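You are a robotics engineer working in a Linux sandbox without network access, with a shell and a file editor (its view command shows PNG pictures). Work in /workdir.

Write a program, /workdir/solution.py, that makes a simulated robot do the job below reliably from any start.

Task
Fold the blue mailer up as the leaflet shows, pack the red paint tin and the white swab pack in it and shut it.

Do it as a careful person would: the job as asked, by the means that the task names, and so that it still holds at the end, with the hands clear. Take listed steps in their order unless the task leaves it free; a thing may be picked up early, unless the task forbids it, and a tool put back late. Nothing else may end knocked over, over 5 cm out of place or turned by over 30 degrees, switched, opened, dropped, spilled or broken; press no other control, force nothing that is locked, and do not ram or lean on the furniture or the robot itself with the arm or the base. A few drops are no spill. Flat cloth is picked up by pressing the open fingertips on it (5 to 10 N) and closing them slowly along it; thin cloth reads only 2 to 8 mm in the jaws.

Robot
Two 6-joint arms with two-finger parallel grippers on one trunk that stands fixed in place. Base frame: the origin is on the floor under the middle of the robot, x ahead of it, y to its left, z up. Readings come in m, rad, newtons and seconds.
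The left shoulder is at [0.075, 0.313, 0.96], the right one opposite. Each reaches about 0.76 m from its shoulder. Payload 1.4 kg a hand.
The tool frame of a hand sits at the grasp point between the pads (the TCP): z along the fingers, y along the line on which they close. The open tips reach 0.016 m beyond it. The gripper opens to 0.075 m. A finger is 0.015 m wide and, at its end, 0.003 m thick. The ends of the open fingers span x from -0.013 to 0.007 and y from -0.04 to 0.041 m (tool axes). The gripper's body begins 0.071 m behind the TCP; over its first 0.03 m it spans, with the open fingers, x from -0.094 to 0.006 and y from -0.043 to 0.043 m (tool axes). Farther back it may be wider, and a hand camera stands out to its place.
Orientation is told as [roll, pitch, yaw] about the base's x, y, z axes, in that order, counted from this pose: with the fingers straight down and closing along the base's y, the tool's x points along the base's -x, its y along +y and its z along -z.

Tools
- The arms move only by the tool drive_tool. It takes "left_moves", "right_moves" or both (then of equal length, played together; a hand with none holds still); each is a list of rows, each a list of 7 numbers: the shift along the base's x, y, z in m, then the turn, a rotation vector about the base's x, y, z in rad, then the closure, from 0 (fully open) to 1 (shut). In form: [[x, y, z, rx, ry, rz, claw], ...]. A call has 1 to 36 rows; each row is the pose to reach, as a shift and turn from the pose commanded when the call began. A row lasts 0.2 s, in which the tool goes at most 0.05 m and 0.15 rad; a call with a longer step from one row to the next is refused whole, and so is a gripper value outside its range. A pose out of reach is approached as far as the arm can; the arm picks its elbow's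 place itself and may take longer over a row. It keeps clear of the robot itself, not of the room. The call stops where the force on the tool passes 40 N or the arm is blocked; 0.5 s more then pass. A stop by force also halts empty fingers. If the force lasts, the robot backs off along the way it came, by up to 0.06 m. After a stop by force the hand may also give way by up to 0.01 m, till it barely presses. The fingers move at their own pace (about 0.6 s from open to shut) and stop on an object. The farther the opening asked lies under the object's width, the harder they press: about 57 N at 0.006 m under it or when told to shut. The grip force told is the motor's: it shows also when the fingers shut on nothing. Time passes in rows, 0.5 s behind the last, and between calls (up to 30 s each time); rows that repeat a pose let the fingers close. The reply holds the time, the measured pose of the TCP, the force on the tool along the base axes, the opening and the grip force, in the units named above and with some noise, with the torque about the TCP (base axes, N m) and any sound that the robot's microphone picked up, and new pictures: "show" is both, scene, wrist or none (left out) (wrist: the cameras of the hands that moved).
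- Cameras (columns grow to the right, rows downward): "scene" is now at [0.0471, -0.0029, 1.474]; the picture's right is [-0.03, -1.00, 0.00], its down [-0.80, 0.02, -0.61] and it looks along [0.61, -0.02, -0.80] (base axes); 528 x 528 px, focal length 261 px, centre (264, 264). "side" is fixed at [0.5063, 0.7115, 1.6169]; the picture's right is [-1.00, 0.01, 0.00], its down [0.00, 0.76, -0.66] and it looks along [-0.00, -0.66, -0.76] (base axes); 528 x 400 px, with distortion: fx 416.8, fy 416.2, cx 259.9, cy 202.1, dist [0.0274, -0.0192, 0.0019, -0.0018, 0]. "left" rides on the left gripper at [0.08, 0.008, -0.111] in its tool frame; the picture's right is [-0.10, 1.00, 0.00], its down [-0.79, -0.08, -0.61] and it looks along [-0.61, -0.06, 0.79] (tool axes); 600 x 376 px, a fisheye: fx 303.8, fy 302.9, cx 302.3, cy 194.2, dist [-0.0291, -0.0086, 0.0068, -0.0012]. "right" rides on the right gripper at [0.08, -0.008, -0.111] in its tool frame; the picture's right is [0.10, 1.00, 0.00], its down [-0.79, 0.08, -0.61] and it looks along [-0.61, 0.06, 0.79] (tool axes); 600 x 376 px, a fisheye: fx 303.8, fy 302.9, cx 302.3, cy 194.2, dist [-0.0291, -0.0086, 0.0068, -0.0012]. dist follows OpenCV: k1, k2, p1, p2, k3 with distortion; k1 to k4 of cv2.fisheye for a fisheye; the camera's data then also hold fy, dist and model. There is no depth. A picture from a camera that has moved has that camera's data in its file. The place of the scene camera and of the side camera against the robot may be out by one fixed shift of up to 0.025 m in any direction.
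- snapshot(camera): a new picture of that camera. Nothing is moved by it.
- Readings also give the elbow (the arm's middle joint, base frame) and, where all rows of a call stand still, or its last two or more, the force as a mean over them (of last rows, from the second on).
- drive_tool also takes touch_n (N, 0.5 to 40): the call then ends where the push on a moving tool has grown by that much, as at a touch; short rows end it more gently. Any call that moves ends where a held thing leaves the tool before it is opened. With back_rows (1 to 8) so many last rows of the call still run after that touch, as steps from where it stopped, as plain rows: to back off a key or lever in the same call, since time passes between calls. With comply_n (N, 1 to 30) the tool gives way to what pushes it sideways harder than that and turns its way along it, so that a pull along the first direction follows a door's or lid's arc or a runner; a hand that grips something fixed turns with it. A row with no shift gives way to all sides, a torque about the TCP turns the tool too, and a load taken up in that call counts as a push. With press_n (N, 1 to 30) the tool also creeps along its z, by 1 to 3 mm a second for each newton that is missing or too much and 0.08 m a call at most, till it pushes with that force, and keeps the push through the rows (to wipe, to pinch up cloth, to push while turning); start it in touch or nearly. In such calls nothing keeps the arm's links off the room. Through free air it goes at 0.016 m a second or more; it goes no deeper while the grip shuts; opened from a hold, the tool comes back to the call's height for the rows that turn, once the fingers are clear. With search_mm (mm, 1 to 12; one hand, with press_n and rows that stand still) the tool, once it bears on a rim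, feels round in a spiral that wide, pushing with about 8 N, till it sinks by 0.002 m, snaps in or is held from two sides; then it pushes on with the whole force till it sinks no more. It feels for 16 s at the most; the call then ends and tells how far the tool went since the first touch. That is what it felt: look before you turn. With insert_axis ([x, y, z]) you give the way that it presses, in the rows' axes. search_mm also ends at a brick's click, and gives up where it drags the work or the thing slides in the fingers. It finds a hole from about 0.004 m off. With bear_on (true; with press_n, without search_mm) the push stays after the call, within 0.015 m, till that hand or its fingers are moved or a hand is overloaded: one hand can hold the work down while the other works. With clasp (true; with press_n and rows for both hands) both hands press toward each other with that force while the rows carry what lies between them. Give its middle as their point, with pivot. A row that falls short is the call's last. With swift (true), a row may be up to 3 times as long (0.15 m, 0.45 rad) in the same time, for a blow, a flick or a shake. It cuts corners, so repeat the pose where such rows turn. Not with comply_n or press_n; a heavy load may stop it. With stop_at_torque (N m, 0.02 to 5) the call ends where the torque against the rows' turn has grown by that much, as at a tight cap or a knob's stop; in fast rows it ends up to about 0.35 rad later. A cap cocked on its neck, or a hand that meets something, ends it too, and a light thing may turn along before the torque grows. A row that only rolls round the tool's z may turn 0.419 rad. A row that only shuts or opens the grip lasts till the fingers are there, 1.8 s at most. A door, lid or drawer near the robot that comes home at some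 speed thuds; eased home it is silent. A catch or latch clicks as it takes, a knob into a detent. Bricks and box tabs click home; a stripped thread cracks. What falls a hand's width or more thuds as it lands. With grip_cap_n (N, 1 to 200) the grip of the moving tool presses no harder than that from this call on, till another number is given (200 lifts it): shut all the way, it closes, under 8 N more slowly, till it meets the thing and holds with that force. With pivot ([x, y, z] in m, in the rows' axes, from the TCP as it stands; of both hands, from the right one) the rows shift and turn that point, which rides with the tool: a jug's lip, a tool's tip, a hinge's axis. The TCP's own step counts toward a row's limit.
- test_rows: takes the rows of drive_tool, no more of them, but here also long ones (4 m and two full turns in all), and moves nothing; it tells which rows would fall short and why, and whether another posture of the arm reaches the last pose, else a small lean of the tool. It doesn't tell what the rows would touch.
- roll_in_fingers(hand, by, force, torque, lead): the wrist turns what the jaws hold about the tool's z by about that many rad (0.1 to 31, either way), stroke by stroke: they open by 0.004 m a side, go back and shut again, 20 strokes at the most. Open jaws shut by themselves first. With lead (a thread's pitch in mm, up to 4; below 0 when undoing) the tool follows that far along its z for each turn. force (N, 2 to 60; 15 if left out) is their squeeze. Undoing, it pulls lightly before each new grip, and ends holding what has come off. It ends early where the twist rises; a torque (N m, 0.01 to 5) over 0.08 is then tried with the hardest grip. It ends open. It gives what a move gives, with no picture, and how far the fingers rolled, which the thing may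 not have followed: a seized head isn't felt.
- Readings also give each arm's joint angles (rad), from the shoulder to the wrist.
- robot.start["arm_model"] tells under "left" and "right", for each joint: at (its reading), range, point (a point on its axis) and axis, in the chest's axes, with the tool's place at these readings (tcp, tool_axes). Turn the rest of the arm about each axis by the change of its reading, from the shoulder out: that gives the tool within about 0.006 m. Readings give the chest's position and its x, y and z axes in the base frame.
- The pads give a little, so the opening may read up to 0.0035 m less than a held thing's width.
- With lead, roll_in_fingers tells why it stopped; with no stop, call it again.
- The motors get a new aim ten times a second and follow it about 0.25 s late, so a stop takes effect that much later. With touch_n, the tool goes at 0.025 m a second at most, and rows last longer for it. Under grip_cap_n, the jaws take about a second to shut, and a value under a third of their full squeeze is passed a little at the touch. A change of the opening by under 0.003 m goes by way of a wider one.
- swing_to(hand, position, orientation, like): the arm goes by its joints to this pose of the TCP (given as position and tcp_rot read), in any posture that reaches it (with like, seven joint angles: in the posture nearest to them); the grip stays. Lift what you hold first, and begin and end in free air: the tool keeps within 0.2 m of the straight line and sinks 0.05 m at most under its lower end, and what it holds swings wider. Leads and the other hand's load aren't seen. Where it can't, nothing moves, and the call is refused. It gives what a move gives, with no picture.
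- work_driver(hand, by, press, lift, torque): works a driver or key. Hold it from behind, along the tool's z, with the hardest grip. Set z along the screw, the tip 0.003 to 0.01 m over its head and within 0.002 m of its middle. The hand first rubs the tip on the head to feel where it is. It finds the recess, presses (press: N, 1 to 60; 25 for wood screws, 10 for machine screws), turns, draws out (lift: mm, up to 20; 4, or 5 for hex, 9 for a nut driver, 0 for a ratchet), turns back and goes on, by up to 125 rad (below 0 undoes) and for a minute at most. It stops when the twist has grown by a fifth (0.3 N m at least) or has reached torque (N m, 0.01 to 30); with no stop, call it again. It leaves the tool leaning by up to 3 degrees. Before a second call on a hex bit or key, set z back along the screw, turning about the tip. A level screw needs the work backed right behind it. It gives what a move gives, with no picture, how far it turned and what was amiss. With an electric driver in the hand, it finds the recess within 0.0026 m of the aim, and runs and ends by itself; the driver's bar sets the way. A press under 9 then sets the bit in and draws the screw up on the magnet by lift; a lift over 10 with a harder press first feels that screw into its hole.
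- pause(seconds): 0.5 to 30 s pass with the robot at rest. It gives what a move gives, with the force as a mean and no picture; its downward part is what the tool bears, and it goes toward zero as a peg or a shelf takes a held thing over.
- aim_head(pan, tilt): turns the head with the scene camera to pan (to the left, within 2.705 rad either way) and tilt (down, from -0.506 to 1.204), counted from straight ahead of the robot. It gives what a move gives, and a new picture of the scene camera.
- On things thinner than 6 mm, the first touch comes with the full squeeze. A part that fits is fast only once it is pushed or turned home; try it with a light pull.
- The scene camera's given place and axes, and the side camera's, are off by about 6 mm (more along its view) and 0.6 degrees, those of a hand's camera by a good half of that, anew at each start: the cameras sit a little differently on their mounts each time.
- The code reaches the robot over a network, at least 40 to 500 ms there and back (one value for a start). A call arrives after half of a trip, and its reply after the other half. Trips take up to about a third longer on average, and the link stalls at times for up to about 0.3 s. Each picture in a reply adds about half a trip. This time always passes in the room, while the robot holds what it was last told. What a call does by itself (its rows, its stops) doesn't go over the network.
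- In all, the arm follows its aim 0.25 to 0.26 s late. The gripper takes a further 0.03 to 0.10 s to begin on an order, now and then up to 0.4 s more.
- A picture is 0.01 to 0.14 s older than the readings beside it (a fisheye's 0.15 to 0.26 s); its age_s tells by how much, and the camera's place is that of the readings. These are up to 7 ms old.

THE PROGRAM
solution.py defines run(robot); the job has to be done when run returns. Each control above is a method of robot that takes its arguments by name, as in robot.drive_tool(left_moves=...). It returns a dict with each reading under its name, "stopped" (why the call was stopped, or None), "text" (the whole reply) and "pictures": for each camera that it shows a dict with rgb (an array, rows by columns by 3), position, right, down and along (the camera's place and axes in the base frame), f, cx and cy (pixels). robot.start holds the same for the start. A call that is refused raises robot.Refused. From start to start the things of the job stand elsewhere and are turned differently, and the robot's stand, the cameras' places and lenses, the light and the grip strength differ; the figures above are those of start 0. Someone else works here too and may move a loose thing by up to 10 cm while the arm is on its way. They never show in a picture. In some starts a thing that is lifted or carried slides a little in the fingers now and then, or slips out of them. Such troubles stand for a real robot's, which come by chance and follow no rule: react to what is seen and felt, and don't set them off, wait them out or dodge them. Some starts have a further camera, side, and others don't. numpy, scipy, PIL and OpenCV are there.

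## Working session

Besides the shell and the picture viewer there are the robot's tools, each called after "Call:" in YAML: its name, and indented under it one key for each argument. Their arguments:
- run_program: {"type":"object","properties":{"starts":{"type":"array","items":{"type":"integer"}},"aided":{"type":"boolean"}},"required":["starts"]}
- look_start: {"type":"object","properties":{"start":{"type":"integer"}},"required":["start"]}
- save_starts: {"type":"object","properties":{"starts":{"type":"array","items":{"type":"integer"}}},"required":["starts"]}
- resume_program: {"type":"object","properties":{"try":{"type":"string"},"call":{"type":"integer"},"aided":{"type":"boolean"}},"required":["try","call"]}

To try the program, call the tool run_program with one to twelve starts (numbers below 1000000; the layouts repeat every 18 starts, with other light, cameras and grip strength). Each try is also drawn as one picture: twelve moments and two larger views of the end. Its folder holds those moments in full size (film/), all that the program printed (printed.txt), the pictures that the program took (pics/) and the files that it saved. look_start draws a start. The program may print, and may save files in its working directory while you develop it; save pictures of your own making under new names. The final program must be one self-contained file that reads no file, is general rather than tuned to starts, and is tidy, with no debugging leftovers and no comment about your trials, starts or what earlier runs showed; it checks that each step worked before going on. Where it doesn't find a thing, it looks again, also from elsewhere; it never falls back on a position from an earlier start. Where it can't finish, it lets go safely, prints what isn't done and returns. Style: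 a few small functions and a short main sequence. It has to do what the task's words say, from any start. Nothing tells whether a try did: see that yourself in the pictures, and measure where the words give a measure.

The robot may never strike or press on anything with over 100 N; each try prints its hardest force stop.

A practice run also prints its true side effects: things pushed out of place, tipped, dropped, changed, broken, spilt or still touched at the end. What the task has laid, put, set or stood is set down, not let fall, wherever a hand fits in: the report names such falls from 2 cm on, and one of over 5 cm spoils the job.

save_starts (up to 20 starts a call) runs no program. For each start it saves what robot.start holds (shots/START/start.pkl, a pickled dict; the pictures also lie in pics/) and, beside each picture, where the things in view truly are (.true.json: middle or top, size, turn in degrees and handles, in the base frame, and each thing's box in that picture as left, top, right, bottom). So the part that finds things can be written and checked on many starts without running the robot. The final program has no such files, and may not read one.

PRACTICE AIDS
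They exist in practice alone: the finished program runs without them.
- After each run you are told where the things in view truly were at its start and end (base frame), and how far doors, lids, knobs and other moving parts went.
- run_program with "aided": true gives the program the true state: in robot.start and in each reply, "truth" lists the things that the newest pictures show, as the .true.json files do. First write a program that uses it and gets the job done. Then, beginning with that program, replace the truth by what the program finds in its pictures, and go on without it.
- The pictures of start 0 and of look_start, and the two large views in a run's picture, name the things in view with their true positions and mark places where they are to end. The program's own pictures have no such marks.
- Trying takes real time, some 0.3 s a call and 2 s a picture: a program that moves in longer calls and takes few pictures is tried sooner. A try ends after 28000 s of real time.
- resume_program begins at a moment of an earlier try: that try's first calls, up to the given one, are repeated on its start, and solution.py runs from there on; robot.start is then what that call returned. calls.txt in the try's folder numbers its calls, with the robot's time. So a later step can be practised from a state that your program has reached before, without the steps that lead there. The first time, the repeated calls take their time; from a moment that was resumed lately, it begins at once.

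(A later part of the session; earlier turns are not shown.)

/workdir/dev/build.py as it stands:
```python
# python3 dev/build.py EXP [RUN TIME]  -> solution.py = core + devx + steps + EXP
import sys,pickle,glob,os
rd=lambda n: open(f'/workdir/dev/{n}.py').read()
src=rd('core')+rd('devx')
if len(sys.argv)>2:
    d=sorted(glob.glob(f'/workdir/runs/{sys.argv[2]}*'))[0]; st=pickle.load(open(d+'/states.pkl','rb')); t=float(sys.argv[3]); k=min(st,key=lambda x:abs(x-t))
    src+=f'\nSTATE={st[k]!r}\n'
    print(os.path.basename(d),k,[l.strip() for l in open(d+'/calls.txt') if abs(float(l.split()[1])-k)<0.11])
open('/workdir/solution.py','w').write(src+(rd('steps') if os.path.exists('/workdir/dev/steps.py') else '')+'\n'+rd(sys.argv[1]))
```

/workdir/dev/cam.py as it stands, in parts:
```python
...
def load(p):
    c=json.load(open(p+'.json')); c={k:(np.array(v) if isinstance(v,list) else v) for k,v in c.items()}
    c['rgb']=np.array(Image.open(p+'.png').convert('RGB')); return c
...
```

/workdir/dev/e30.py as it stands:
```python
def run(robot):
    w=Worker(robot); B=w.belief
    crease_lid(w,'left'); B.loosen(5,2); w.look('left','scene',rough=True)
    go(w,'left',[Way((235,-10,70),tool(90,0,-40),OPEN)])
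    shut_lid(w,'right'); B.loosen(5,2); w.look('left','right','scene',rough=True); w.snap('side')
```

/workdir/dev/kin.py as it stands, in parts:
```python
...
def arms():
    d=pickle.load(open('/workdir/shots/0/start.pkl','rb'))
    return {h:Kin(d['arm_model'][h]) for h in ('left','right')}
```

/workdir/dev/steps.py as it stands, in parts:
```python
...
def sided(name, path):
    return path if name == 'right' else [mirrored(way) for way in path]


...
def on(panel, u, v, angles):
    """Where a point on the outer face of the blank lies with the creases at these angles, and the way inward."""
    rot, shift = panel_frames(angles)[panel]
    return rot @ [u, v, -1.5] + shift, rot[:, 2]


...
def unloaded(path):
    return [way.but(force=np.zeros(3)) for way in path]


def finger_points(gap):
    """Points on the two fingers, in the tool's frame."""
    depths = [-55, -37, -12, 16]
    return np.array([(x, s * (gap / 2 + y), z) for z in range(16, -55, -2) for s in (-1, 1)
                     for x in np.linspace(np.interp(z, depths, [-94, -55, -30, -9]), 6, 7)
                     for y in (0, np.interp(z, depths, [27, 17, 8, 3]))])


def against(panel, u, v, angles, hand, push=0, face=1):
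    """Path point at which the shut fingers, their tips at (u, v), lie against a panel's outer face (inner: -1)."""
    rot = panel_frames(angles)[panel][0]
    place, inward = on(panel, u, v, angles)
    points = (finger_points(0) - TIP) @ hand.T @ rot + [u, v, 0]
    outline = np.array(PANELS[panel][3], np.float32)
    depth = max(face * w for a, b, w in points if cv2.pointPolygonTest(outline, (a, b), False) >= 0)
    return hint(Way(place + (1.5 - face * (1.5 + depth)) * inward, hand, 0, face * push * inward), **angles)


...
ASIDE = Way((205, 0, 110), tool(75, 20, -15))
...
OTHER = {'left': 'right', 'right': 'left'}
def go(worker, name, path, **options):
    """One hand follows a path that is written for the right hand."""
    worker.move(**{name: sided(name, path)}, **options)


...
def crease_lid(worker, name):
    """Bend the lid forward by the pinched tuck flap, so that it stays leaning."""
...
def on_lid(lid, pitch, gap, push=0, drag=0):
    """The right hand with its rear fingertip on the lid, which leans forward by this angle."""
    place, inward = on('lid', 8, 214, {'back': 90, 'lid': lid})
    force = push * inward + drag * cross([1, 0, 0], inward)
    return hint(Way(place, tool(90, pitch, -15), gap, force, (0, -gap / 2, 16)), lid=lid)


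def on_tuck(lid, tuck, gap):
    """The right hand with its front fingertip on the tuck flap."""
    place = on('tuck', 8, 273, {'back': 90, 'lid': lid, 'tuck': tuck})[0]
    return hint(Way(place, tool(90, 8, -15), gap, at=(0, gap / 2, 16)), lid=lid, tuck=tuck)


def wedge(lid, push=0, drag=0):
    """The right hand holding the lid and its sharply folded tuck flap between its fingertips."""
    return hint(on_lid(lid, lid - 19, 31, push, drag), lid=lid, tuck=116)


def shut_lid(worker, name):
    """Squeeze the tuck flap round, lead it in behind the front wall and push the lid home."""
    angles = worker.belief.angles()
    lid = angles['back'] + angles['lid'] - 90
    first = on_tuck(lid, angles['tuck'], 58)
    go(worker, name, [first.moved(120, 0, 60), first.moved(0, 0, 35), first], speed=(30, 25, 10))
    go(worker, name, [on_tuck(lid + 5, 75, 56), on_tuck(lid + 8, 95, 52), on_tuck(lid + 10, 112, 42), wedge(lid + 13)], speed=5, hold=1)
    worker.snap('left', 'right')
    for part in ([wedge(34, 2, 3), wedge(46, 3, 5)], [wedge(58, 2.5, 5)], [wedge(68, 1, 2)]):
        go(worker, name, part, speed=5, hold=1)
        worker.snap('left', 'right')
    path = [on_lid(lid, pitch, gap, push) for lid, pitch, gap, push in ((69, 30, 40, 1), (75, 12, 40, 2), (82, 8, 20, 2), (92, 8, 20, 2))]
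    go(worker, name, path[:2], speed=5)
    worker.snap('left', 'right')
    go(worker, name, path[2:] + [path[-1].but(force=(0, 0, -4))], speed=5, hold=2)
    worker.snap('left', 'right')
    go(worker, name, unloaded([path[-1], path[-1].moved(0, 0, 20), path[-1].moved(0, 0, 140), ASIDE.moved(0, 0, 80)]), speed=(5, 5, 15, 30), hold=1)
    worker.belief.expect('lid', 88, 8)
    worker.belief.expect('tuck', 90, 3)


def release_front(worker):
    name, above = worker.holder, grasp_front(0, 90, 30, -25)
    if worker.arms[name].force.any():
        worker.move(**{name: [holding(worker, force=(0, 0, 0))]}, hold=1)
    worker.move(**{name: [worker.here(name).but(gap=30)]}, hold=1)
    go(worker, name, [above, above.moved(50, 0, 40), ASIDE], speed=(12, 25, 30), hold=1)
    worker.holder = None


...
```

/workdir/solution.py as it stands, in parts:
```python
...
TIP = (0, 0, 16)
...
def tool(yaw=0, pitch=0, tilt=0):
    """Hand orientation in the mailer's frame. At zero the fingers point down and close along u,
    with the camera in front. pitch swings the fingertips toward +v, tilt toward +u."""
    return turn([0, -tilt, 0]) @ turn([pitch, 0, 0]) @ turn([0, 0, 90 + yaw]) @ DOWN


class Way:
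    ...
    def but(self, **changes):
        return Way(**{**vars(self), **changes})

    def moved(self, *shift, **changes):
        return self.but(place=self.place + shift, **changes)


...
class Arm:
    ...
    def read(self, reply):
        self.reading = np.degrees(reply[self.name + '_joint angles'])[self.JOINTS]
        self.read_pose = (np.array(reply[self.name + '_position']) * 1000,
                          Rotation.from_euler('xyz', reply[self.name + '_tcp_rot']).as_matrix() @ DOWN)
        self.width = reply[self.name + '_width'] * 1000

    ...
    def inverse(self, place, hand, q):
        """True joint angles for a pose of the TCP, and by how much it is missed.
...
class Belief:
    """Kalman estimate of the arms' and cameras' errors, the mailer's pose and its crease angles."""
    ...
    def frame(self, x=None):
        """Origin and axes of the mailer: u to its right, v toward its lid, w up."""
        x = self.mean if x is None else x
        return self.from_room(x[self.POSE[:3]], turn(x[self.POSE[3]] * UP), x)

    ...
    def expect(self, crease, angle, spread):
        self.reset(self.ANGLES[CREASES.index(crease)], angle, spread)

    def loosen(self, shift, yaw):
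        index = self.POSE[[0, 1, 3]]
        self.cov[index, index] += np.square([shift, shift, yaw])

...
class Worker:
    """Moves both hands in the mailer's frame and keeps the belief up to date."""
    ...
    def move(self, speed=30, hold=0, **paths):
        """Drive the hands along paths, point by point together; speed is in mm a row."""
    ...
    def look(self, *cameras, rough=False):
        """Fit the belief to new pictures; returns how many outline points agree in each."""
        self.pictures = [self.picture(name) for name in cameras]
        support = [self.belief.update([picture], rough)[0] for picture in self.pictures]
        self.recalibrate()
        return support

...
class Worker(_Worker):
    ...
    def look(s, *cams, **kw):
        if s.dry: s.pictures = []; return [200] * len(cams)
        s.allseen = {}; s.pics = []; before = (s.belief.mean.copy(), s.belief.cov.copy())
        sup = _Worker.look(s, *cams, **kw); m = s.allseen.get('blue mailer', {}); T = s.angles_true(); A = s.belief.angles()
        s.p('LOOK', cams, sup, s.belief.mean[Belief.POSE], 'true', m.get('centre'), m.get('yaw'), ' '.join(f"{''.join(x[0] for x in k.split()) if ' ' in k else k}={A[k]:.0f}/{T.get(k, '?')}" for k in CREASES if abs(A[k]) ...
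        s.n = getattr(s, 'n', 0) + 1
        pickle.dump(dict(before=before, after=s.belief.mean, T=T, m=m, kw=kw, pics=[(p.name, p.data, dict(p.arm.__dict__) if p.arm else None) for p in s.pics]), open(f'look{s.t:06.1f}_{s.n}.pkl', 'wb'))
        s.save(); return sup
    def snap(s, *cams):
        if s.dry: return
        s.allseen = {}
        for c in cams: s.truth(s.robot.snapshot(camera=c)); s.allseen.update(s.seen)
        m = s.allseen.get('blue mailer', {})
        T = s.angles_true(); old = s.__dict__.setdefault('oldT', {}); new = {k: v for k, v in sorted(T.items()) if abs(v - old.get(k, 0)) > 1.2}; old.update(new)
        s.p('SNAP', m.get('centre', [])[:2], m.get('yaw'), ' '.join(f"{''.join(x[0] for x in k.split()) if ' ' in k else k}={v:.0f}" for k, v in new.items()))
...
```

View /workdir/pics/a.png

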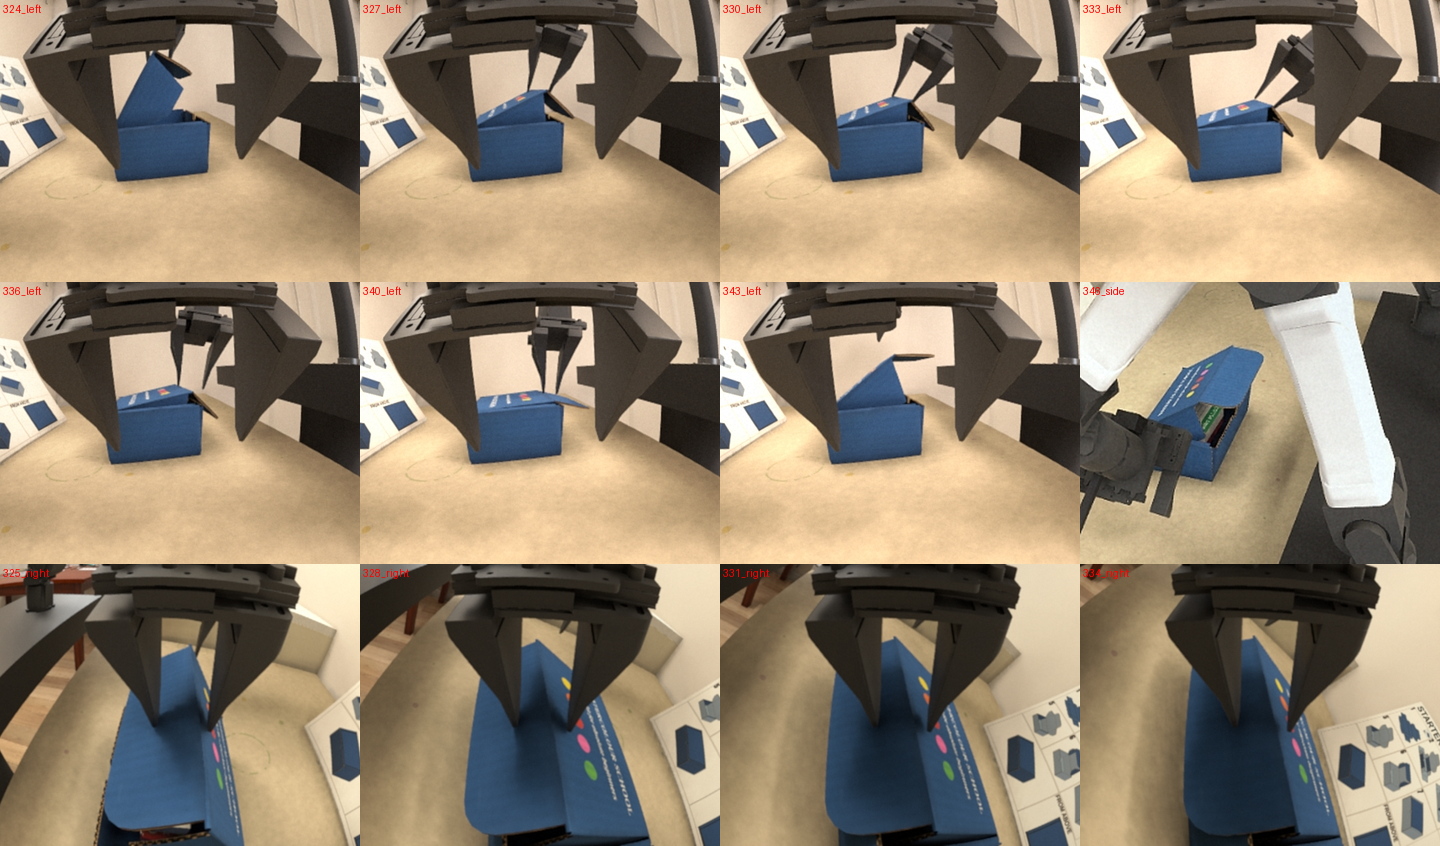

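```bash
cd /workdir
python3 - <<'E'
s=open('dev/steps.py').read()
s=s.replace("def against(panel, u, v, angles, hand, push=0, face=1):","def against(panel, u, v, angles, hand, push=0, face=1, gap=0):").replace("points = (finger_points(0) - TIP)","points = (finger_points(gap) - TIP)").replace("* inward, hand, 0, face * push * inward), **angles)","* inward, hand, gap, face * push * inward), **angles)")
open('dev/steps.py','w').write(s)
E
python3 dev/build.py e30 063 551.3; cd /tmp; python3 - <<'E'
import sys; sys.path.insert(0,'/workdir')
import solution as S, numpy as np, pickle
class R: start=pickle.load(open('/workdir/shots/10/start.pkl','rb'))
w=S.Worker(R); o,f=w.belief.frame(); a=w.arms['left']
for x in (380,350):
  w.belief.mean[S.Belief.POSE[0]]=x; o,f=w.belief.frame()
  for yaw,pitch,tilt in ((90,0,-45),(90,-10,-45),(90,-17,-45),(90,-17,-55),(90,-17,-65),(90,-10,-60),(70,-10,-50),(70,-17,-60),(50,-10,-55)):
    way=S.sided('left',[S.against('back',-8,95,{'back':90},S.tool(yaw,pitch,tilt),gap=75)])[0]
    q,m=a.inverse(o+f@(way.place-way.hand@way.at),f@way.hand,a.goal)
    P=(S.finger_points(75)-S.TIP)@way.hand.T+way.place
    near=P[(P[:,1]<62)]
    cam=way.place+way.hand@(np.array([100,0,-120])-S.TIP)
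    print(x,yaw,pitch,tilt,'miss %.0f'%m,way.place,q,'contact u',near[:,0].min().round(),near[:,0].max().round(),'w',near[:,2].min().round(),near[:,2].max().round(),'minv',P[:,1].min().round(),'cam',cam)
E
```

```text
063_start10 551.3 ['260 551.3 s drive_tool']
380 90 0 -45 miss 0 [  8.  112.5  37.5] [ 23.6  49.7  84.8  22.   50.5 -54.8] contact u -46.0 23.0 w 63.0 152.0 minv 49.0 cam [-158.9  112.5   63. ]
380 90 -10 -45 miss 0 [  8.  102.3  37.5] [ 22.7  57.1  69.8  42.1  45.1 -63.8] contact u -53.0 16.0 w 60.0 159.0 minv 51.0 cam [-157.4  125.9   61.5]
380 90 -17 -45 miss 0 [ 8.  99.2 37.5] [ 22.1  66.   52.9  60.   42.4 -71.4] contact u -57.0 12.0 w 42.0 163.0 minv 59.0 cam [-154.7  139.    58.8]
380 90 -17 -55 miss 0 [ 8.  99.2 37.5] [ 19.5  64.2  60.7  52.8  33.1 -75.1] contact u -66.0 3.0 w 39.0 162.0 minv 59.0 cam [-155.9  139.    30.2]
380 90 -17 -65 miss 0 [  8.  100.2  37.5] [ 17.1  64.9  64.9  48.   23.7 -79.2] contact u -72.0 1.0 w 37.0 157.0 minv 60.0 cam [-152.1  140.     1.8]
380 90 -10 -60 miss 0 [  8.  106.8  37.5] [ 18.4  56.9  78.3  28.8  30.7 -65.1] contact u -64.0 -15.0 w 64.0 157.0 minv 56.0 cam [-158.   130.5   17.9]
380 70 -10 -50 miss 0 [  8.  100.   37.5] [ 20.7  59.6  68.1  40.3  40.2 -45.3] contact u -43.0 10.0 w 48.0 123.0 minv 51.0 cam [-159.6   89.9   55.4]
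380 70 -17 -60 miss 0 [ 8.  98.9 37.5] [ 18.   68.9  55.1  54.2  28.4 -57.7] contact u -58.0 3.0 w 50.0 94.0 minv 60.0 cam [-160.3  105.9   26.1]
380 50 -10 -55 miss 0 [ 8.  94.9 37.5] [ 18.8  61.7  68.3  37.1  35.3 -26.7] contact u -35.0 15.0 w 59.0 112.0 minv 55.0 cam [-154.8   55.2   58. ]
350 90 0 -45 miss 0 [  8.  112.5  37.5] [ 25.3  44.5  94.9  15.9  51.2 -52.8] contact u -46.0 23.0 w 63.0 152.0 minv 49.0 cam [-158.9  112.5   63. ]
350 90 -10 -45 miss 0 [  8.  102.3  37.5] [ 24.3  50.8  82.1  34.5  45.4 -61.6] contact u -53.0 16.0 w 60.0 159.0 minv 51.0 cam [-157.4  125.9   61.5]
350 90 -17 -45 miss 0 [ 8.  99.2 37.5] [ 23.7  57.8  69.   50.4  42.4 -69.1] contact u -57.0 12.0 w 42.0 163.0 minv 59.0 cam [-154.7  139.    58.8]
350 90 -17 -55 miss 0 [ 8.  99.2 37.5] [ 20.9  56.9  75.5  43.3  33.2 -72.5] contact u -66.0 3.0 w 39.0 162.0 minv 59.0 cam [-155.9  139.    30.2]
350 90 -17 -65 miss 0 [  8.  100.2  37.5] [ 18.4  57.9  79.4  37.6  23.8 -76. ] contact u -72.0 1.0 w 37.0 157.0 minv 60.0 cam [-152.1  140.     1.8]
350 90 -10 -60 miss 0 [  8.  106.8  37.5] [ 19.8  51.2  90.1  20.5  31.1 -62.5] contact u -64.0 -15.0 w 64.0 157.0 minv 56.0 cam [-158.   130.5   17.9]
350 70 -10 -50 miss 0 [  8.  100.   37.5] [ 22.2  53.1  81.   32.2  40.6 -43.1] contact u -43.0 10.0 w 48.0 123.0 minv 51.0 cam [-159.6   89.9   55.4]
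350 70 -17 -60 miss 0 [ 8.  98.9 37.5] [ 19.2  60.8  71.5  43.5  28.5 -55. ] contact u -58.0 3.0 w 50.0 94.0 minv 60.0 cam [-160.3  105.9   26.1]
350 50 -10 -55 miss 0 [ 8.  94.9 37.5] [ 20.1  55.3  81.5  28.5  35.7 -24.4] contact u -35.0 15.0 w 59.0 112.0 minv 55.0 cam [-154.8   55.2   58. ]
```

```bash
cd /workdir; python3 - <<'E'
s=open('dev/steps.py').read()
s=s.replace(", face=1, gap=0):",", face=1):").replace("points = (finger_points(gap) - TIP)","points = (finger_points(0) - TIP)").replace("* inward, hand, gap, face * push * inward), **angles)","* inward, hand, 0, face * push * inward), **angles)")
a=s.index("def shut_lid(worker, name):"); b=s.index("def release_front(worker):")
s=s[:a]+'''def shut_lid(worker, name):
    """Squeeze the tuck flap round, lead it in behind the front wall and push the lid home.
    The other hand stands behind the back wall, so that the mailer does not slide away."""
    angles, other = worker.belief.angles(), OTHER[name]
    lid = angles['back'] + angles['lid'] - 90
    stop = against('back', 0, 107, {'back': 90}, tool(25, -15, -60))

    def backed(path, brace, **options):
        worker.move(**{name: sided(name, path), other: sided(other, [stop.but(force=(0, -brace, 0))] * len(path))}, **options)
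        worker.snap('side', 'right')

    first = on_tuck(lid, angles['tuck'], 58)
    go(worker, other, [stop.moved(200, 10, 70), stop.moved(110, 25, 5), stop.moved(0, 20, 0), stop], speed=(30, 30, 20, 8))
    go(worker, name, [first.moved(120, 0, 60), first.moved(0, 0, 35), first], speed=(30, 25, 10))
    backed([on_tuck(lid + 5, 75, 56), on_tuck(lid + 8, 95, 52), on_tuck(lid + 10, 112, 42), wedge(lid + 13, 0, 2)], 1, speed=5, hold=1)
    for part in ([wedge(34, 1, 3), wedge(44, 1.5, 3.5)], [wedge(56, 1, 3)], [wedge(68, 0, 2.5)]):
        backed(part, 1.5, speed=5, hold=1)
    path = [on_lid(lid, pitch, gap, push) for lid, pitch, gap, push in ((69, 30, 40, 1), (75, 12, 40, 2), (82, 8, 20, 2), (92, 8, 20, 2))]
    backed(path[:2], 0, speed=5)
    backed(path[2:] + [path[-1].but(force=(0, 0, -4))], 0, speed=5, hold=2)
    go(worker, name, unloaded([path[-1], path[-1].moved(0, 0, 20), path[-1].moved(0, 0, 140), ASIDE.moved(0, 0, 80)]), speed=(5, 5, 15, 30), hold=1)
    go(worker, other, [stop.moved(0, 20, 0), stop.moved(130, 25, 20), ASIDE], speed=(10, 25, 30), hold=1)
    worker.belief.expect('lid', 88, 8)
    worker.belief.expect('tuck', 90, 3)


'''+s[b:]
s=s.replace("on('lid', 8, 214","on('lid', 0, 214").replace("on('tuck', 8, 273","on('tuck', 0, 273")
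open('dev/steps.py','w').write(s)
open('dev/e30.py','w').write('''def run(robot):
    w=Worker(robot); B=w.belief
    crease_lid(w,'left'); B.loosen(5,2); w.look('left','scene',rough=True)
    shut_lid(w,'right'); B.loosen(5,2); w.look('left','right','scene',rough=True); w.snap('side')
''')
E
python3 dev/build.py e30 063 551.3; cd /tmp; python3 - <<'E'
import sys; sys.path.insert(0,'/workdir')
import solution as S, numpy as np, pickle
class R: start=pickle.load(open('/workdir/shots/10/start.pkl','rb'))
w=S.Worker(R); a=w.arms['left']
for x in (380,400):
  w.belief.mean[S.Belief.POSE[0]]=x; o,f=w.belief.frame()
  for yaw,pitch,tilt in ((25,-15,-60),):
   for sh in ((0,0,0),(0,20,0),(110,25,5),(200,10,70)):
    way=S.sided('left',[S.against('back',0,107,{'back':90},S.tool(yaw,pitch,tilt)).moved(*sh)])[0]
    q,m=a.inverse(o+f@(way.place-way.hand@way.at),f@way.hand,a.goal)
    cam=way.place+way.hand@(np.array([100,0,-120])-S.TIP)
    print(x,yaw,pitch,tilt,'miss %.0f'%m,way.place,q,'cam',cam)
E
```

```text
063_start10 551.3 ['260 551.3 s drive_tool']
380 25 -15 -60 miss 0 [ 0.  67.  49.5] [ 16.8  64.4  66.8  45.1  28.8 -11.5] cam [-155.2   14.6   90.3]
380 25 -15 -60 miss 0 [ 0.  87.  49.5] [ 16.   69.9  55.3  52.3  28.8 -13.1] cam [-155.2   34.6   90.3]
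380 25 -15 -60 miss 0 [-110.    92.    54.5] [  3.5  72.7  49.5  77.4  30.7 -38.3] cam [-265.2   39.6   95.3]
380 25 -15 -60 miss 4 [-200.    77.   119.5] [ -7.6  59.1  60.   86.7  35.2 -49.2] cam [-355.2   24.6  160.3]
400 25 -15 -60 miss 0 [ 0.  67.  49.5] [ 16.   69.9  55.3  52.4  28.8 -13.1] cam [-155.2   14.6   90.3]
400 25 -15 -60 miss 1 [ 0.  87.  49.5] [ 15.3  74.9  45.   56.8  28.8 -12.8] cam [-155.2   34.6   90.3]
400 25 -15 -60 miss 2 [-110.    92.    54.5] [  3.   74.3  45.   75.4  30.6 -34.5] cam [-265.2   39.6   95.3]
400 25 -15 -60 miss 5 [-200.    77.   119.5] [ -7.6  62.   53.6  86.7  34.9 -46.3] cam [-355.2   24.6  160.3]
```

Call:
resume_program:
  try: "063_start10"
  call: 260
  aided: true

```text
start 10: the program ran to its end; ended at 621 s after 32 calls; force stops 0; side effects: none; picture: runs/072_start10/film.png
truly, at the start (base frame, m): blue mailer middle [0.344, -0.004, 0.741], turned -76.0 degrees; red paint tin middle [0.382, 0.308, 0.749], turned 156.0 degrees; blue mailer inside top [0.348, -0.003, 0.743], turned -76.0 degrees; white swab pack middle [0.27, -0.332, 0.75], turned -10.0 degrees; blue mailer right wall top middle [0.385, -0.166, 0.741], turned to 0.0 degrees (shut 90.0, open 0.0); blue mailer right inner wall middle [0.394, -0.2, 0.741], turned to 0.0 degrees (shut 90.0, open 0.0); blue mailer right outer wall middle [0.376, -0.131, 0.741], turned to -0.0 degrees (shut 90.0, open 0.0); blue mailer right front ear middle [0.287, -0.144, 0.741], turned to -0.0 degrees (shut 90.0, open 0.0); blue mailer right back ear middle [0.461, -0.1, 0.741], turned to 0.0 degrees (shut 90.0, open 0.0); blue mailer left front ear middle [0.227, 0.091, 0.741], turned to -0.0 degrees (shut 90.0, open 0.0); blue mailer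 left outer wall middle [0.312, 0.123, 0.741], turned to -0.0 degrees (shut 90.0, open 0.0); blue mailer left wall top middle [0.303, 0.157, 0.741], turned to 0.0 degrees (shut 90.0, open 0.0); blue mailer front wall middle [0.256, -0.027, 0.741], turned to 0.0 degrees (shut 90.0, open 0.0); blue mailer left inner wall middle [0.294, 0.192, 0.741], turned to 0.0 degrees (shut 90.0, open 0.0); blue mailer left back ear middle [0.402, 0.135, 0.741], turned to 0.0 degrees (shut 90.0, open 0.0); blue mailer back wall middle [0.433, 0.018, 0.741], turned to -0.0 degrees (shut 90.0, open 0.0)
truly, at the end (base frame, m): blue mailer left wall top middle [0.373, 0.091, 0.807], turned to 78.4 degrees (shut 90.0, open 0.0); blue mailer left outer wall middle [0.373, 0.094, 0.774], turned to 89.7 degrees (shut 90.0, open 0.0); blue mailer left front ear middle [0.337, 0.092, 0.775], turned to 89.5 degrees (shut 90.0, open 0.0); blue mailer left inner wall middle [0.373, 0.087, 0.776], turned to 100.9 degrees (shut 90.0, open 0.0); blue mailer right wall top middle [0.367, -0.1, 0.807], turned to 80.9 degrees (shut 90.0, open 0.0); blue mailer right outer wall middle [0.366, -0.103, 0.774], turned to 89.6 degrees (shut 90.0, open 0.0); blue mailer right inner wall middle [0.367, -0.096, 0.776], turned to 98.4 degrees (shut 90.0, open 0.0); blue mailer right lid wing middle [0.368, -0.09, 0.78], turned to 94.3 degrees (shut 90.0, open 0.0); blue mailer right front ear middle [0.33, -0.098, 0.775], turned to 89.7 degrees (shut 90.0, open 0.0); blue mailer lid middle [0.37, -0.004, 0.804], turned to 91.1 degrees (shut 90.0, open 0.0); blue mailer tuck flap middle [0.313, -0.002, 0.773], turned to 88.4 degrees (shut 90.0, open 0.0); blue mailer front wall middle [0.307, -0.002, 0.774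], turned to 83.5 degrees (shut 90.0, open 0.0); mailer leaflet middle [0.744, -0.035, 0.873], turned -90.0 degrees
truly, parts that move: blue mailer right wall top turns from 90 (shut) to 0 (open) degrees: 0 at the start, 0 to 81.1 on the way, 80.9 at the end; blue mailer right inner wall turns from 90 (shut) to 0 (open) degrees: 0 at the start, 0 to 98.4 on the way, 98.4 at the end; blue mailer right outer wall turns from 90 (shut) to 0 (open) degrees: -0 at the start, -0 to 89.6 on the way, 89.6 at the end; blue mailer right front ear turns from 90 (shut) to 0 (open) degrees: -0 at the start, -0 to 89.7 on the way, 89.7 at the end; blue mailer right back ear turns from 90 (shut) to 0 (open) degrees: 0 at the start, 0 to 0 on the way, 0 at the end; blue mailer left front ear turns from 90 (shut) to 0 (open) degrees: -0 at the start, -0 to 89.5 on the way, 89.5 at the end; blue mailer left outer wall turns from 90 (shut) to 0 (open) degrees: -0 at the start, -0 to 89.7 on the way, 89.7 at the end; blue mailer left wall top turns from 90 (shut) to 0 (open) degrees: 0 at the start, 0 to 78.7 on the way, 78.4 at the end
```

```bash
cd /workdir; cat $(ls -d runs/* | tail -1)/out.txt | cut -c1-170 | tail -n +6; python3 dev/mon.py last 4 0.75 right@-7:-1 side@-4,-2 side@-1 left@-1 right@-1 scene@-1
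```

```text
t=573.4 L -1,67,46 e -1,0,-3 F -1,-8,4 w0 MISS 3
t=577.8 R 2,-2,192 e 2,-1,1 F 4,-6,-4 w58
t=582.3 L -1,65,46 e -1,-1,-3 F 0,1,1 w0 R 5,14,152 e 5,-5,5 F 1,0,-5 w31
SNAP [0.369, -0.004] -91.0 lid=29 ri=98 tuck=110
t=586.6 L 0,65,47 e 0,-2,-2 F 0,-4,1 w0 R 4,-10,127 e 4,-8,-5 F 2,0,-5 w31
SNAP [0.369, -0.004] -91.0 lid=50 rfe=90
t=590.0 L 0,65,47 e 0,-2,-2 F 0,-2,0 w0 R 3,-20,114 e 3,-6,-4 F 0,3,-4 w31
SNAP [0.369, -0.004] -91.0 lid=61 tuck=111
t=593.4 L 0,66,47 e 0,-1,-2 F 0,-3,1 w0 R 3,-29,95 e 3,-5,-6 F 0,3,-3 w31
SNAP [0.37, -0.004] -91.0 lid=73
t=598.7 L 0,67,48 e 0,0,-2 F 0,-3,1 w0 R 4,-25,90 e 4,2,-2 F -3,3,-2 w40
SNAP [0.37, -0.004] -91.0 lid=76 tuck=97
t=603.2 L 0,67,47 e 0,0,-2 F -1,-3,2 w0 R 2,-36,67 e 3,-5,2 F 1,1,-11 w20
SNAP [0.37, -0.004] -92.0 lid=91 tuck=88
t=610.1 R 208,1,191 e 3,1,0 F 1,-2,-1 w0
t=615.6 L -206,0,111 e -1,0,1 F -1,-2,0 w0
LOOK ('left', 'right', 'scene') [98, 173, 319] [375.3  -3.3 740.6 -91.4] true [0.37, -0.004, 0.741] -92.0 front=87/83.5 back=89/? lid=87/91.1 tuck=87/88.4 lfe=78/89.5 lbe
SNAP [] None ro=90
```

View /workdir/pics/a.png

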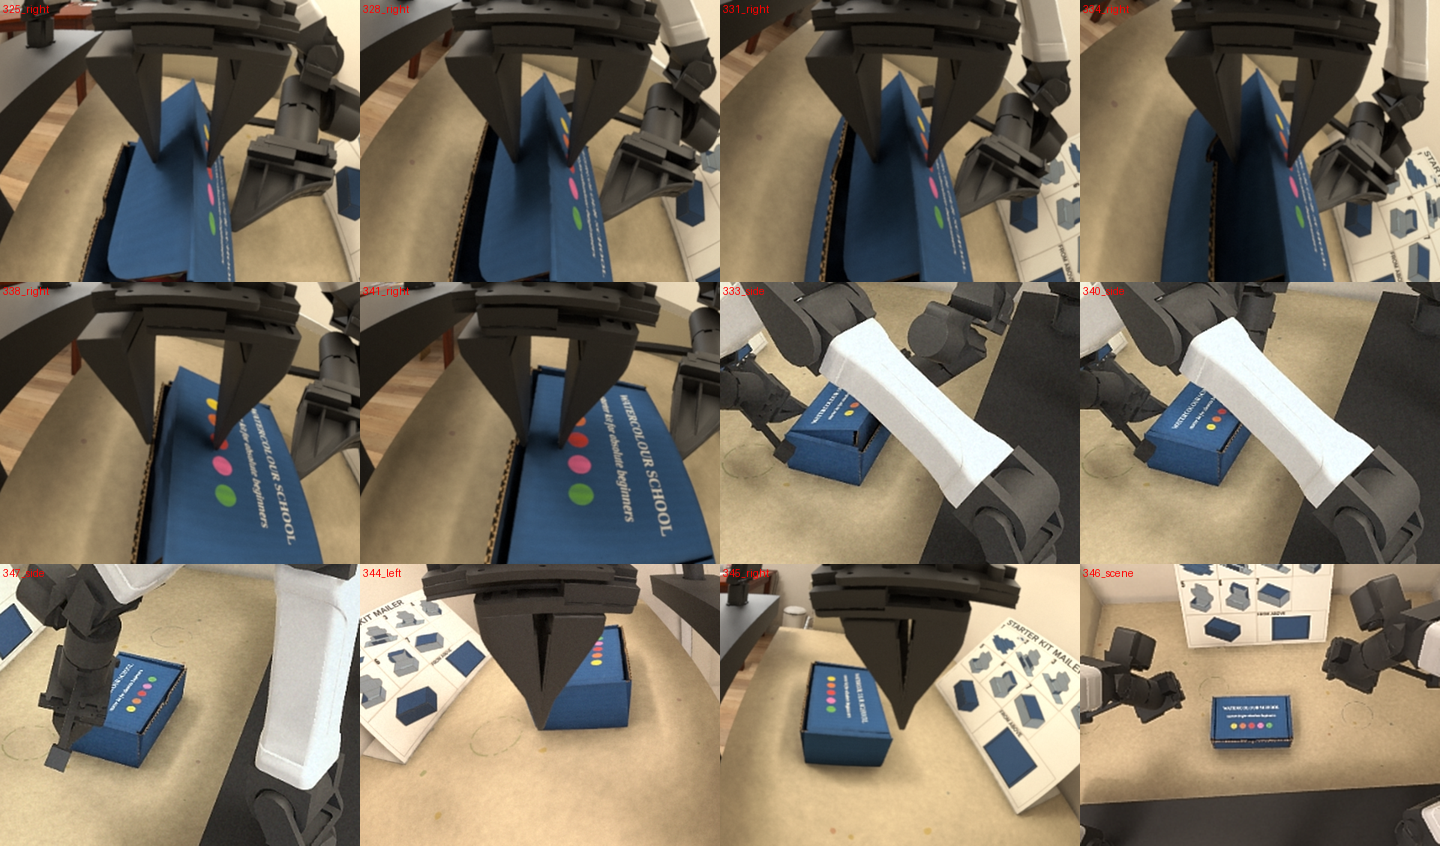

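```bash
cd /workdir
cp -r dev dev_072; cat dev/dry.py; python3 - <<'E'
import pickle
for i in range(18):
    s=pickle.load(open(f'/workdir/shots/{i}/start.pkl','rb'))
    import json,glob
    T={}
    for f in glob.glob(f'/workdir/shots/{i}/pics/*.true.json'):
        d=json.load(open(f)); 
        for t in (d['things'] if isinstance(d,dict) else d): T[t['name']]=t
    g=lambda n: ([round(1000*x) for x in T[n]['centre'][:2]],T[n]['yaw']) if n in T else None
    print(i,g('blue mailer'),g('red paint tin'),g('white swab pack'),[round(1000*x) for x in s['left_position']],[round(1000*x) for x in s['right_position']],[n for n in T if 'mailer' not in n and 'tin' not in n and 'swab' not in n])
E
```

```text
# kinematic dry run: python3 dev/dry.py START [x=350] [v] [c]   (x= forces canonical pose; c = clearances)
import sys,pickle,json,os,re,numpy as np,cv2
os.makedirs('/tmp/dry',exist_ok=True); os.chdir('/tmp/dry')
src=re.sub(r'\nSTATE=.*\n','\n',open('/workdir/solution.py').read())
G={'DRY':True}; G.update({a.split('=')[0]:float(a.split('=')[1]) for a in sys.argv[2:] if a[0].isupper()}); exec(src,G)
Rot,turn,DOWN=G['Rotation'],G['turn'],G['DOWN']
opt=dict((a.split('=')+[1])[:2] for a in sys.argv[2:])
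def cloud(gap):
    Z=np.arange(16,-72,-4.); zs=[-80,-55,-37,-12,16]; P={}
    pts=[(x,s*(gap/2+y),z) for z in Z for x in np.linspace(6,np.interp(z,zs,[-94,-94,-55,-30,-9]),3+int((16-z)/6)) for y in (0,np.interp(z,zs,[27,27,17,8,3])) for s in (-1,1)]
    pts=np.array(pts); P['tip']=pts[pts[:,2]>-5]; P['finger']=pts[pts[:,2]<=-5]
    box=lambda x,y,z,d=8: np.array([(a,b,c) for a in np.linspace(*x,2+int((x[1]-x[0])/d)) for b in np.linspace(*y,2+int((y[1]-y[0])/d)) for c in np.linspace(*z,2+int((z[1]-z[0])/d)) if a in x or b in y or c in z])
    P['body']=np.r_[box((-94,6),(-50,50),(-101,-71)),box((-80,-8),(-36,36),(-230,-101),12)]
    P['cam']=np.r_[box((62,100),(-26,26),(-140,-102)),box((-8,62),(-15,15),(-128,-108))]
    return P
def panel_dist(pts,angles):
    out={'table':pts[:,2].min()}
    for name,(rot,shift) in G['panel_frames'](angles).items():
        q=(pts-shift)@rot; poly=np.array(G['PANELS'][name][3],np.float32); near=q[np.abs(q[:,2])<12]
        near=near[((near[:,:2]>poly.min(0)-12)&(near[:,:2]<poly.max(0)+12)).all(1)]
        if len(near):
            d=np.array([-cv2.pointPolygonTest(poly,(float(a),float(b)),True) for a,b,_ in near]); v=np.hypot(np.maximum(d,0),near[:,2])-1.5
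            ins=near[d<0,2]
            out[name]=-min(ins.max(),-ins.min())-1.5 if len(ins) and ins.max()>0>ins.min() else v.min()
    return out
class R:
    class Refused(Exception): pass
    def __init__(s,n):
        s.start=pickle.load(open(f'/workdir/shots/{n}/start.pkl','rb'))
        s.T=json.load(open(f'/workdir/shots/{n}/pics/000_scene.true.json')); s.start['truth']=s.T; s.t=0
    def rep(s):
        r=dict(time=s.t,text='',stopped=None,truth=s.T)
        for h,a in s.w.arms.items():
            p,Q=a.forward(a.goal)[:2]
            r.update({h+'_position':p/1000,h+'_tcp_rot':Rot.from_matrix(Q@DOWN).as_euler('xyz'),h+'_width':max(a.gap,3)/1000,h+'_contact_force':[0,0,0],h+'_joint angles':np.radians(np.insert(a.goal,2,0))})
        return r
    def drive_tool(s,**k):
        s.t+=0.2*len(k.get('left_moves',k.get('right_moves')))+0.8
        return s.rep()
    def pause(s,seconds): s.t+=seconds; return s.rep()
W=G['Worker']; init=W.__init__
def i2(s,robot):
    init(s,robot); robot.w=s; m=s.tr['blue mailer']
    s.belief.mean[G['Belief'].POSE]=(float(opt['x']),float(opt.get('y',0)),740,float(opt.get('yaw',-90))) if 'x' in opt else (m['centre'][0]*1000,m['centre'][1]*1000,740,m['yaw'])
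W.__init__=i2
leg=W.leg
def leg2(s,ends,speed):
    from scipy.spatial import cKDTree
    a0={**s.belief.angles(),**getattr(s,'held',{})}; a1=s.belief.angles(); s.held={}
    for h,e in ends.items():
        key=tuple(np.round(np.abs(e.place),3)); s.held.update(G['HINT'].get(('m',key),G['HINT'].get(key,{})) if h=='left' else G['HINT'].get(key,{}))
    a1.update(s.held); st={h:s.here(h,ends[h].at if h in ends else None) for h in G['HANDS']}
    rows=leg(s,ends,speed); s.nleg=getattr(s,'nleg',0)+1; worst={}
    for h in ends:
        a=s.arms[h]; m=np.minimum(a.goal-a.range[:,0],a.range[:,1]-a.goal); m[2]=a.goal[2]-45
        if m.min()<9: worst[h[0]+' joint%d'%m.argmin()]=m.min()
    if 'c' in opt:
        o,fr=s.belief.frame()
        for f in np.linspace(0,1,min(len(rows),6)+1)[1:]:
            ang={k:a0[k]+f*(a1[k]-a0[k]) for k in a0}; allp={}
            for h in G['HANDS']:
                a=st[h]; e=ends.get(h,a); Rm=turn(f*G['turn_of'](e.hand@a.hand.T))@a.hand; p=a.place+f*(e.place-a.place)-Rm@a.at
                g=a.gap if e.gap is None else a.gap+f*(e.gap-a.gap); parts={k:v@Rm.T+p for k,v in cloud(g).items()}; allp[h]=np.concatenate(list(parts.values()))
                for k,v in parts.items():
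                    for n,d in panel_dist(v,ang).items():
                        if d<dict(tip=-3,finger=-1.5).get(k,5) and not (g<1 and n=='front' and k in ('tip','finger') and abs(p[1]+59)<45 and abs(Rm[1,1])>0.7 and abs(abs((p+Rm@G['TIP'])[0])-62)<3): key=f'{h[0]} {k}/{n}'; worst[key]=min(worst.get(key,99),d)
                wp=allp[h]@fr.T+o; pl=wp[wp[:,2]<925]
                if len(pl) and pl[:,0].min()<175: worst[h[0]+' plate']=pl[:,0].min()-160
            d=cKDTree(allp['left']).query(allp['right'])[0].min()
            if d<45: worst['hands']=min(worst.get('hands',99),d)
    if worst: s.p('CLASH leg',s.nleg,{h[0]:np.round(e.place).tolist() for h,e in ends.items()},{k:round(v) for k,v in s.held.items()},' '.join(f'[{k} {v:.0f}]' for k,v in worst.items()))
    return rows
W.leg=leg2
r=R(int(sys.argv[1])); G['run'](r); print('time',round(r.t))
for l in open('out.txt'):
    if 'MISS' in l or 'CLASH' in l or 'v' in opt: print(l.strip().replace('CLASH ','').replace('.0',''))
0 ([447, 69], -67.0) ([642, 345], -39.0) ([668, -350], 31.0) [310, 546, 953] [274, -448, 949] []
1 ([432, -26], -100.0) ([636, 208], -156.0) ([397, -401], -31.0) [280, 439, 951] [284, -172, 1015] []
2 ([433, 67], -72.0) ([683, 327], 3.0) ([563, -296], -104.0) [248, 482, 1004] [277, -445, 950] []
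3 ([437, 57], -86.0) ([528, 406], 172.0) ([572, -282], 108.0) [292, 161, 980] [353, -491, 951] []
4 ([381, -94], -108.0) ([504, 193], -19.0) ([539, -479], 26.0) [374, 449, 953] [351, -254, 952] ['measuring jug', 'sponge']
5 ([426, -192], -102.0) ([590, 192], -26.0) ([512, -470], -49.0) [305, 386, 984] [198, -523, 1008] ['measuring jug', 'sponge']
6 ([393, 61], -81.0) ([438, 381], 3.0) ([311, -238], 136.0) [309, 244, 1000] [261, -76, 1009] []
7 ([330, -50], -125.0) ([360, 312], -61.0) ([571, -321], -64.0) [316, 108, 982] [250, -481, 1012] []
8 ([309, 53], -67.0) ([378, 376], 141.0) ([307, -279], 136.0) [315, 239, 1021] [269, -40, 952] []
9 ([291, 26], -127.0) ([370, 338], 151.0) ([255, -275], 14.0) [284, 181, 1001] [322, -88, 952] []
10 ([344, -4], -76.0) ([382, 308], 156.0) ([270, -332], -10.0) [260, 79, 1004] [342, -196, 956] []
11 ([296, -25], -75.0) ([351, 330], -66.0) ([414, -356], 127.0) [260, 81, 983] [360, -162, 952] []
12 ([438, -28], -88.0) ([340, 253], -107.0) ([574, -423], -169.0) [253, 103, 1013] [241, -484, 1017] []
13 ([439, -55], -84.0) ([586, 311], -91.0) ([619, -370], -122.0) [275, 443, 997] [249, -481, 1017] ['measuring jug']
14 ([465, -42], -116.0) ([669, 195], 139.0) ([633, -440], -149.0) [283, 434, 1011] [240, -489, 978] []
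15 ([284, -54], -54.0) ([442, 273], -134.0) ([258, -412], -158.0) [264, 78, 1015] [312, -238, 988] []
16 ([321, -111], -84.0) ([440, 133], 76.0) ([331, -417], -56.0) [305, 386, 950] [367, -287, 952] ['measuring jug', 'sponge']
17 ([404, -54], -72.0) ([490, 293], 42.0) ([534, -421], 75.0) [317, 103, 952] [242, -491, 950] []
```

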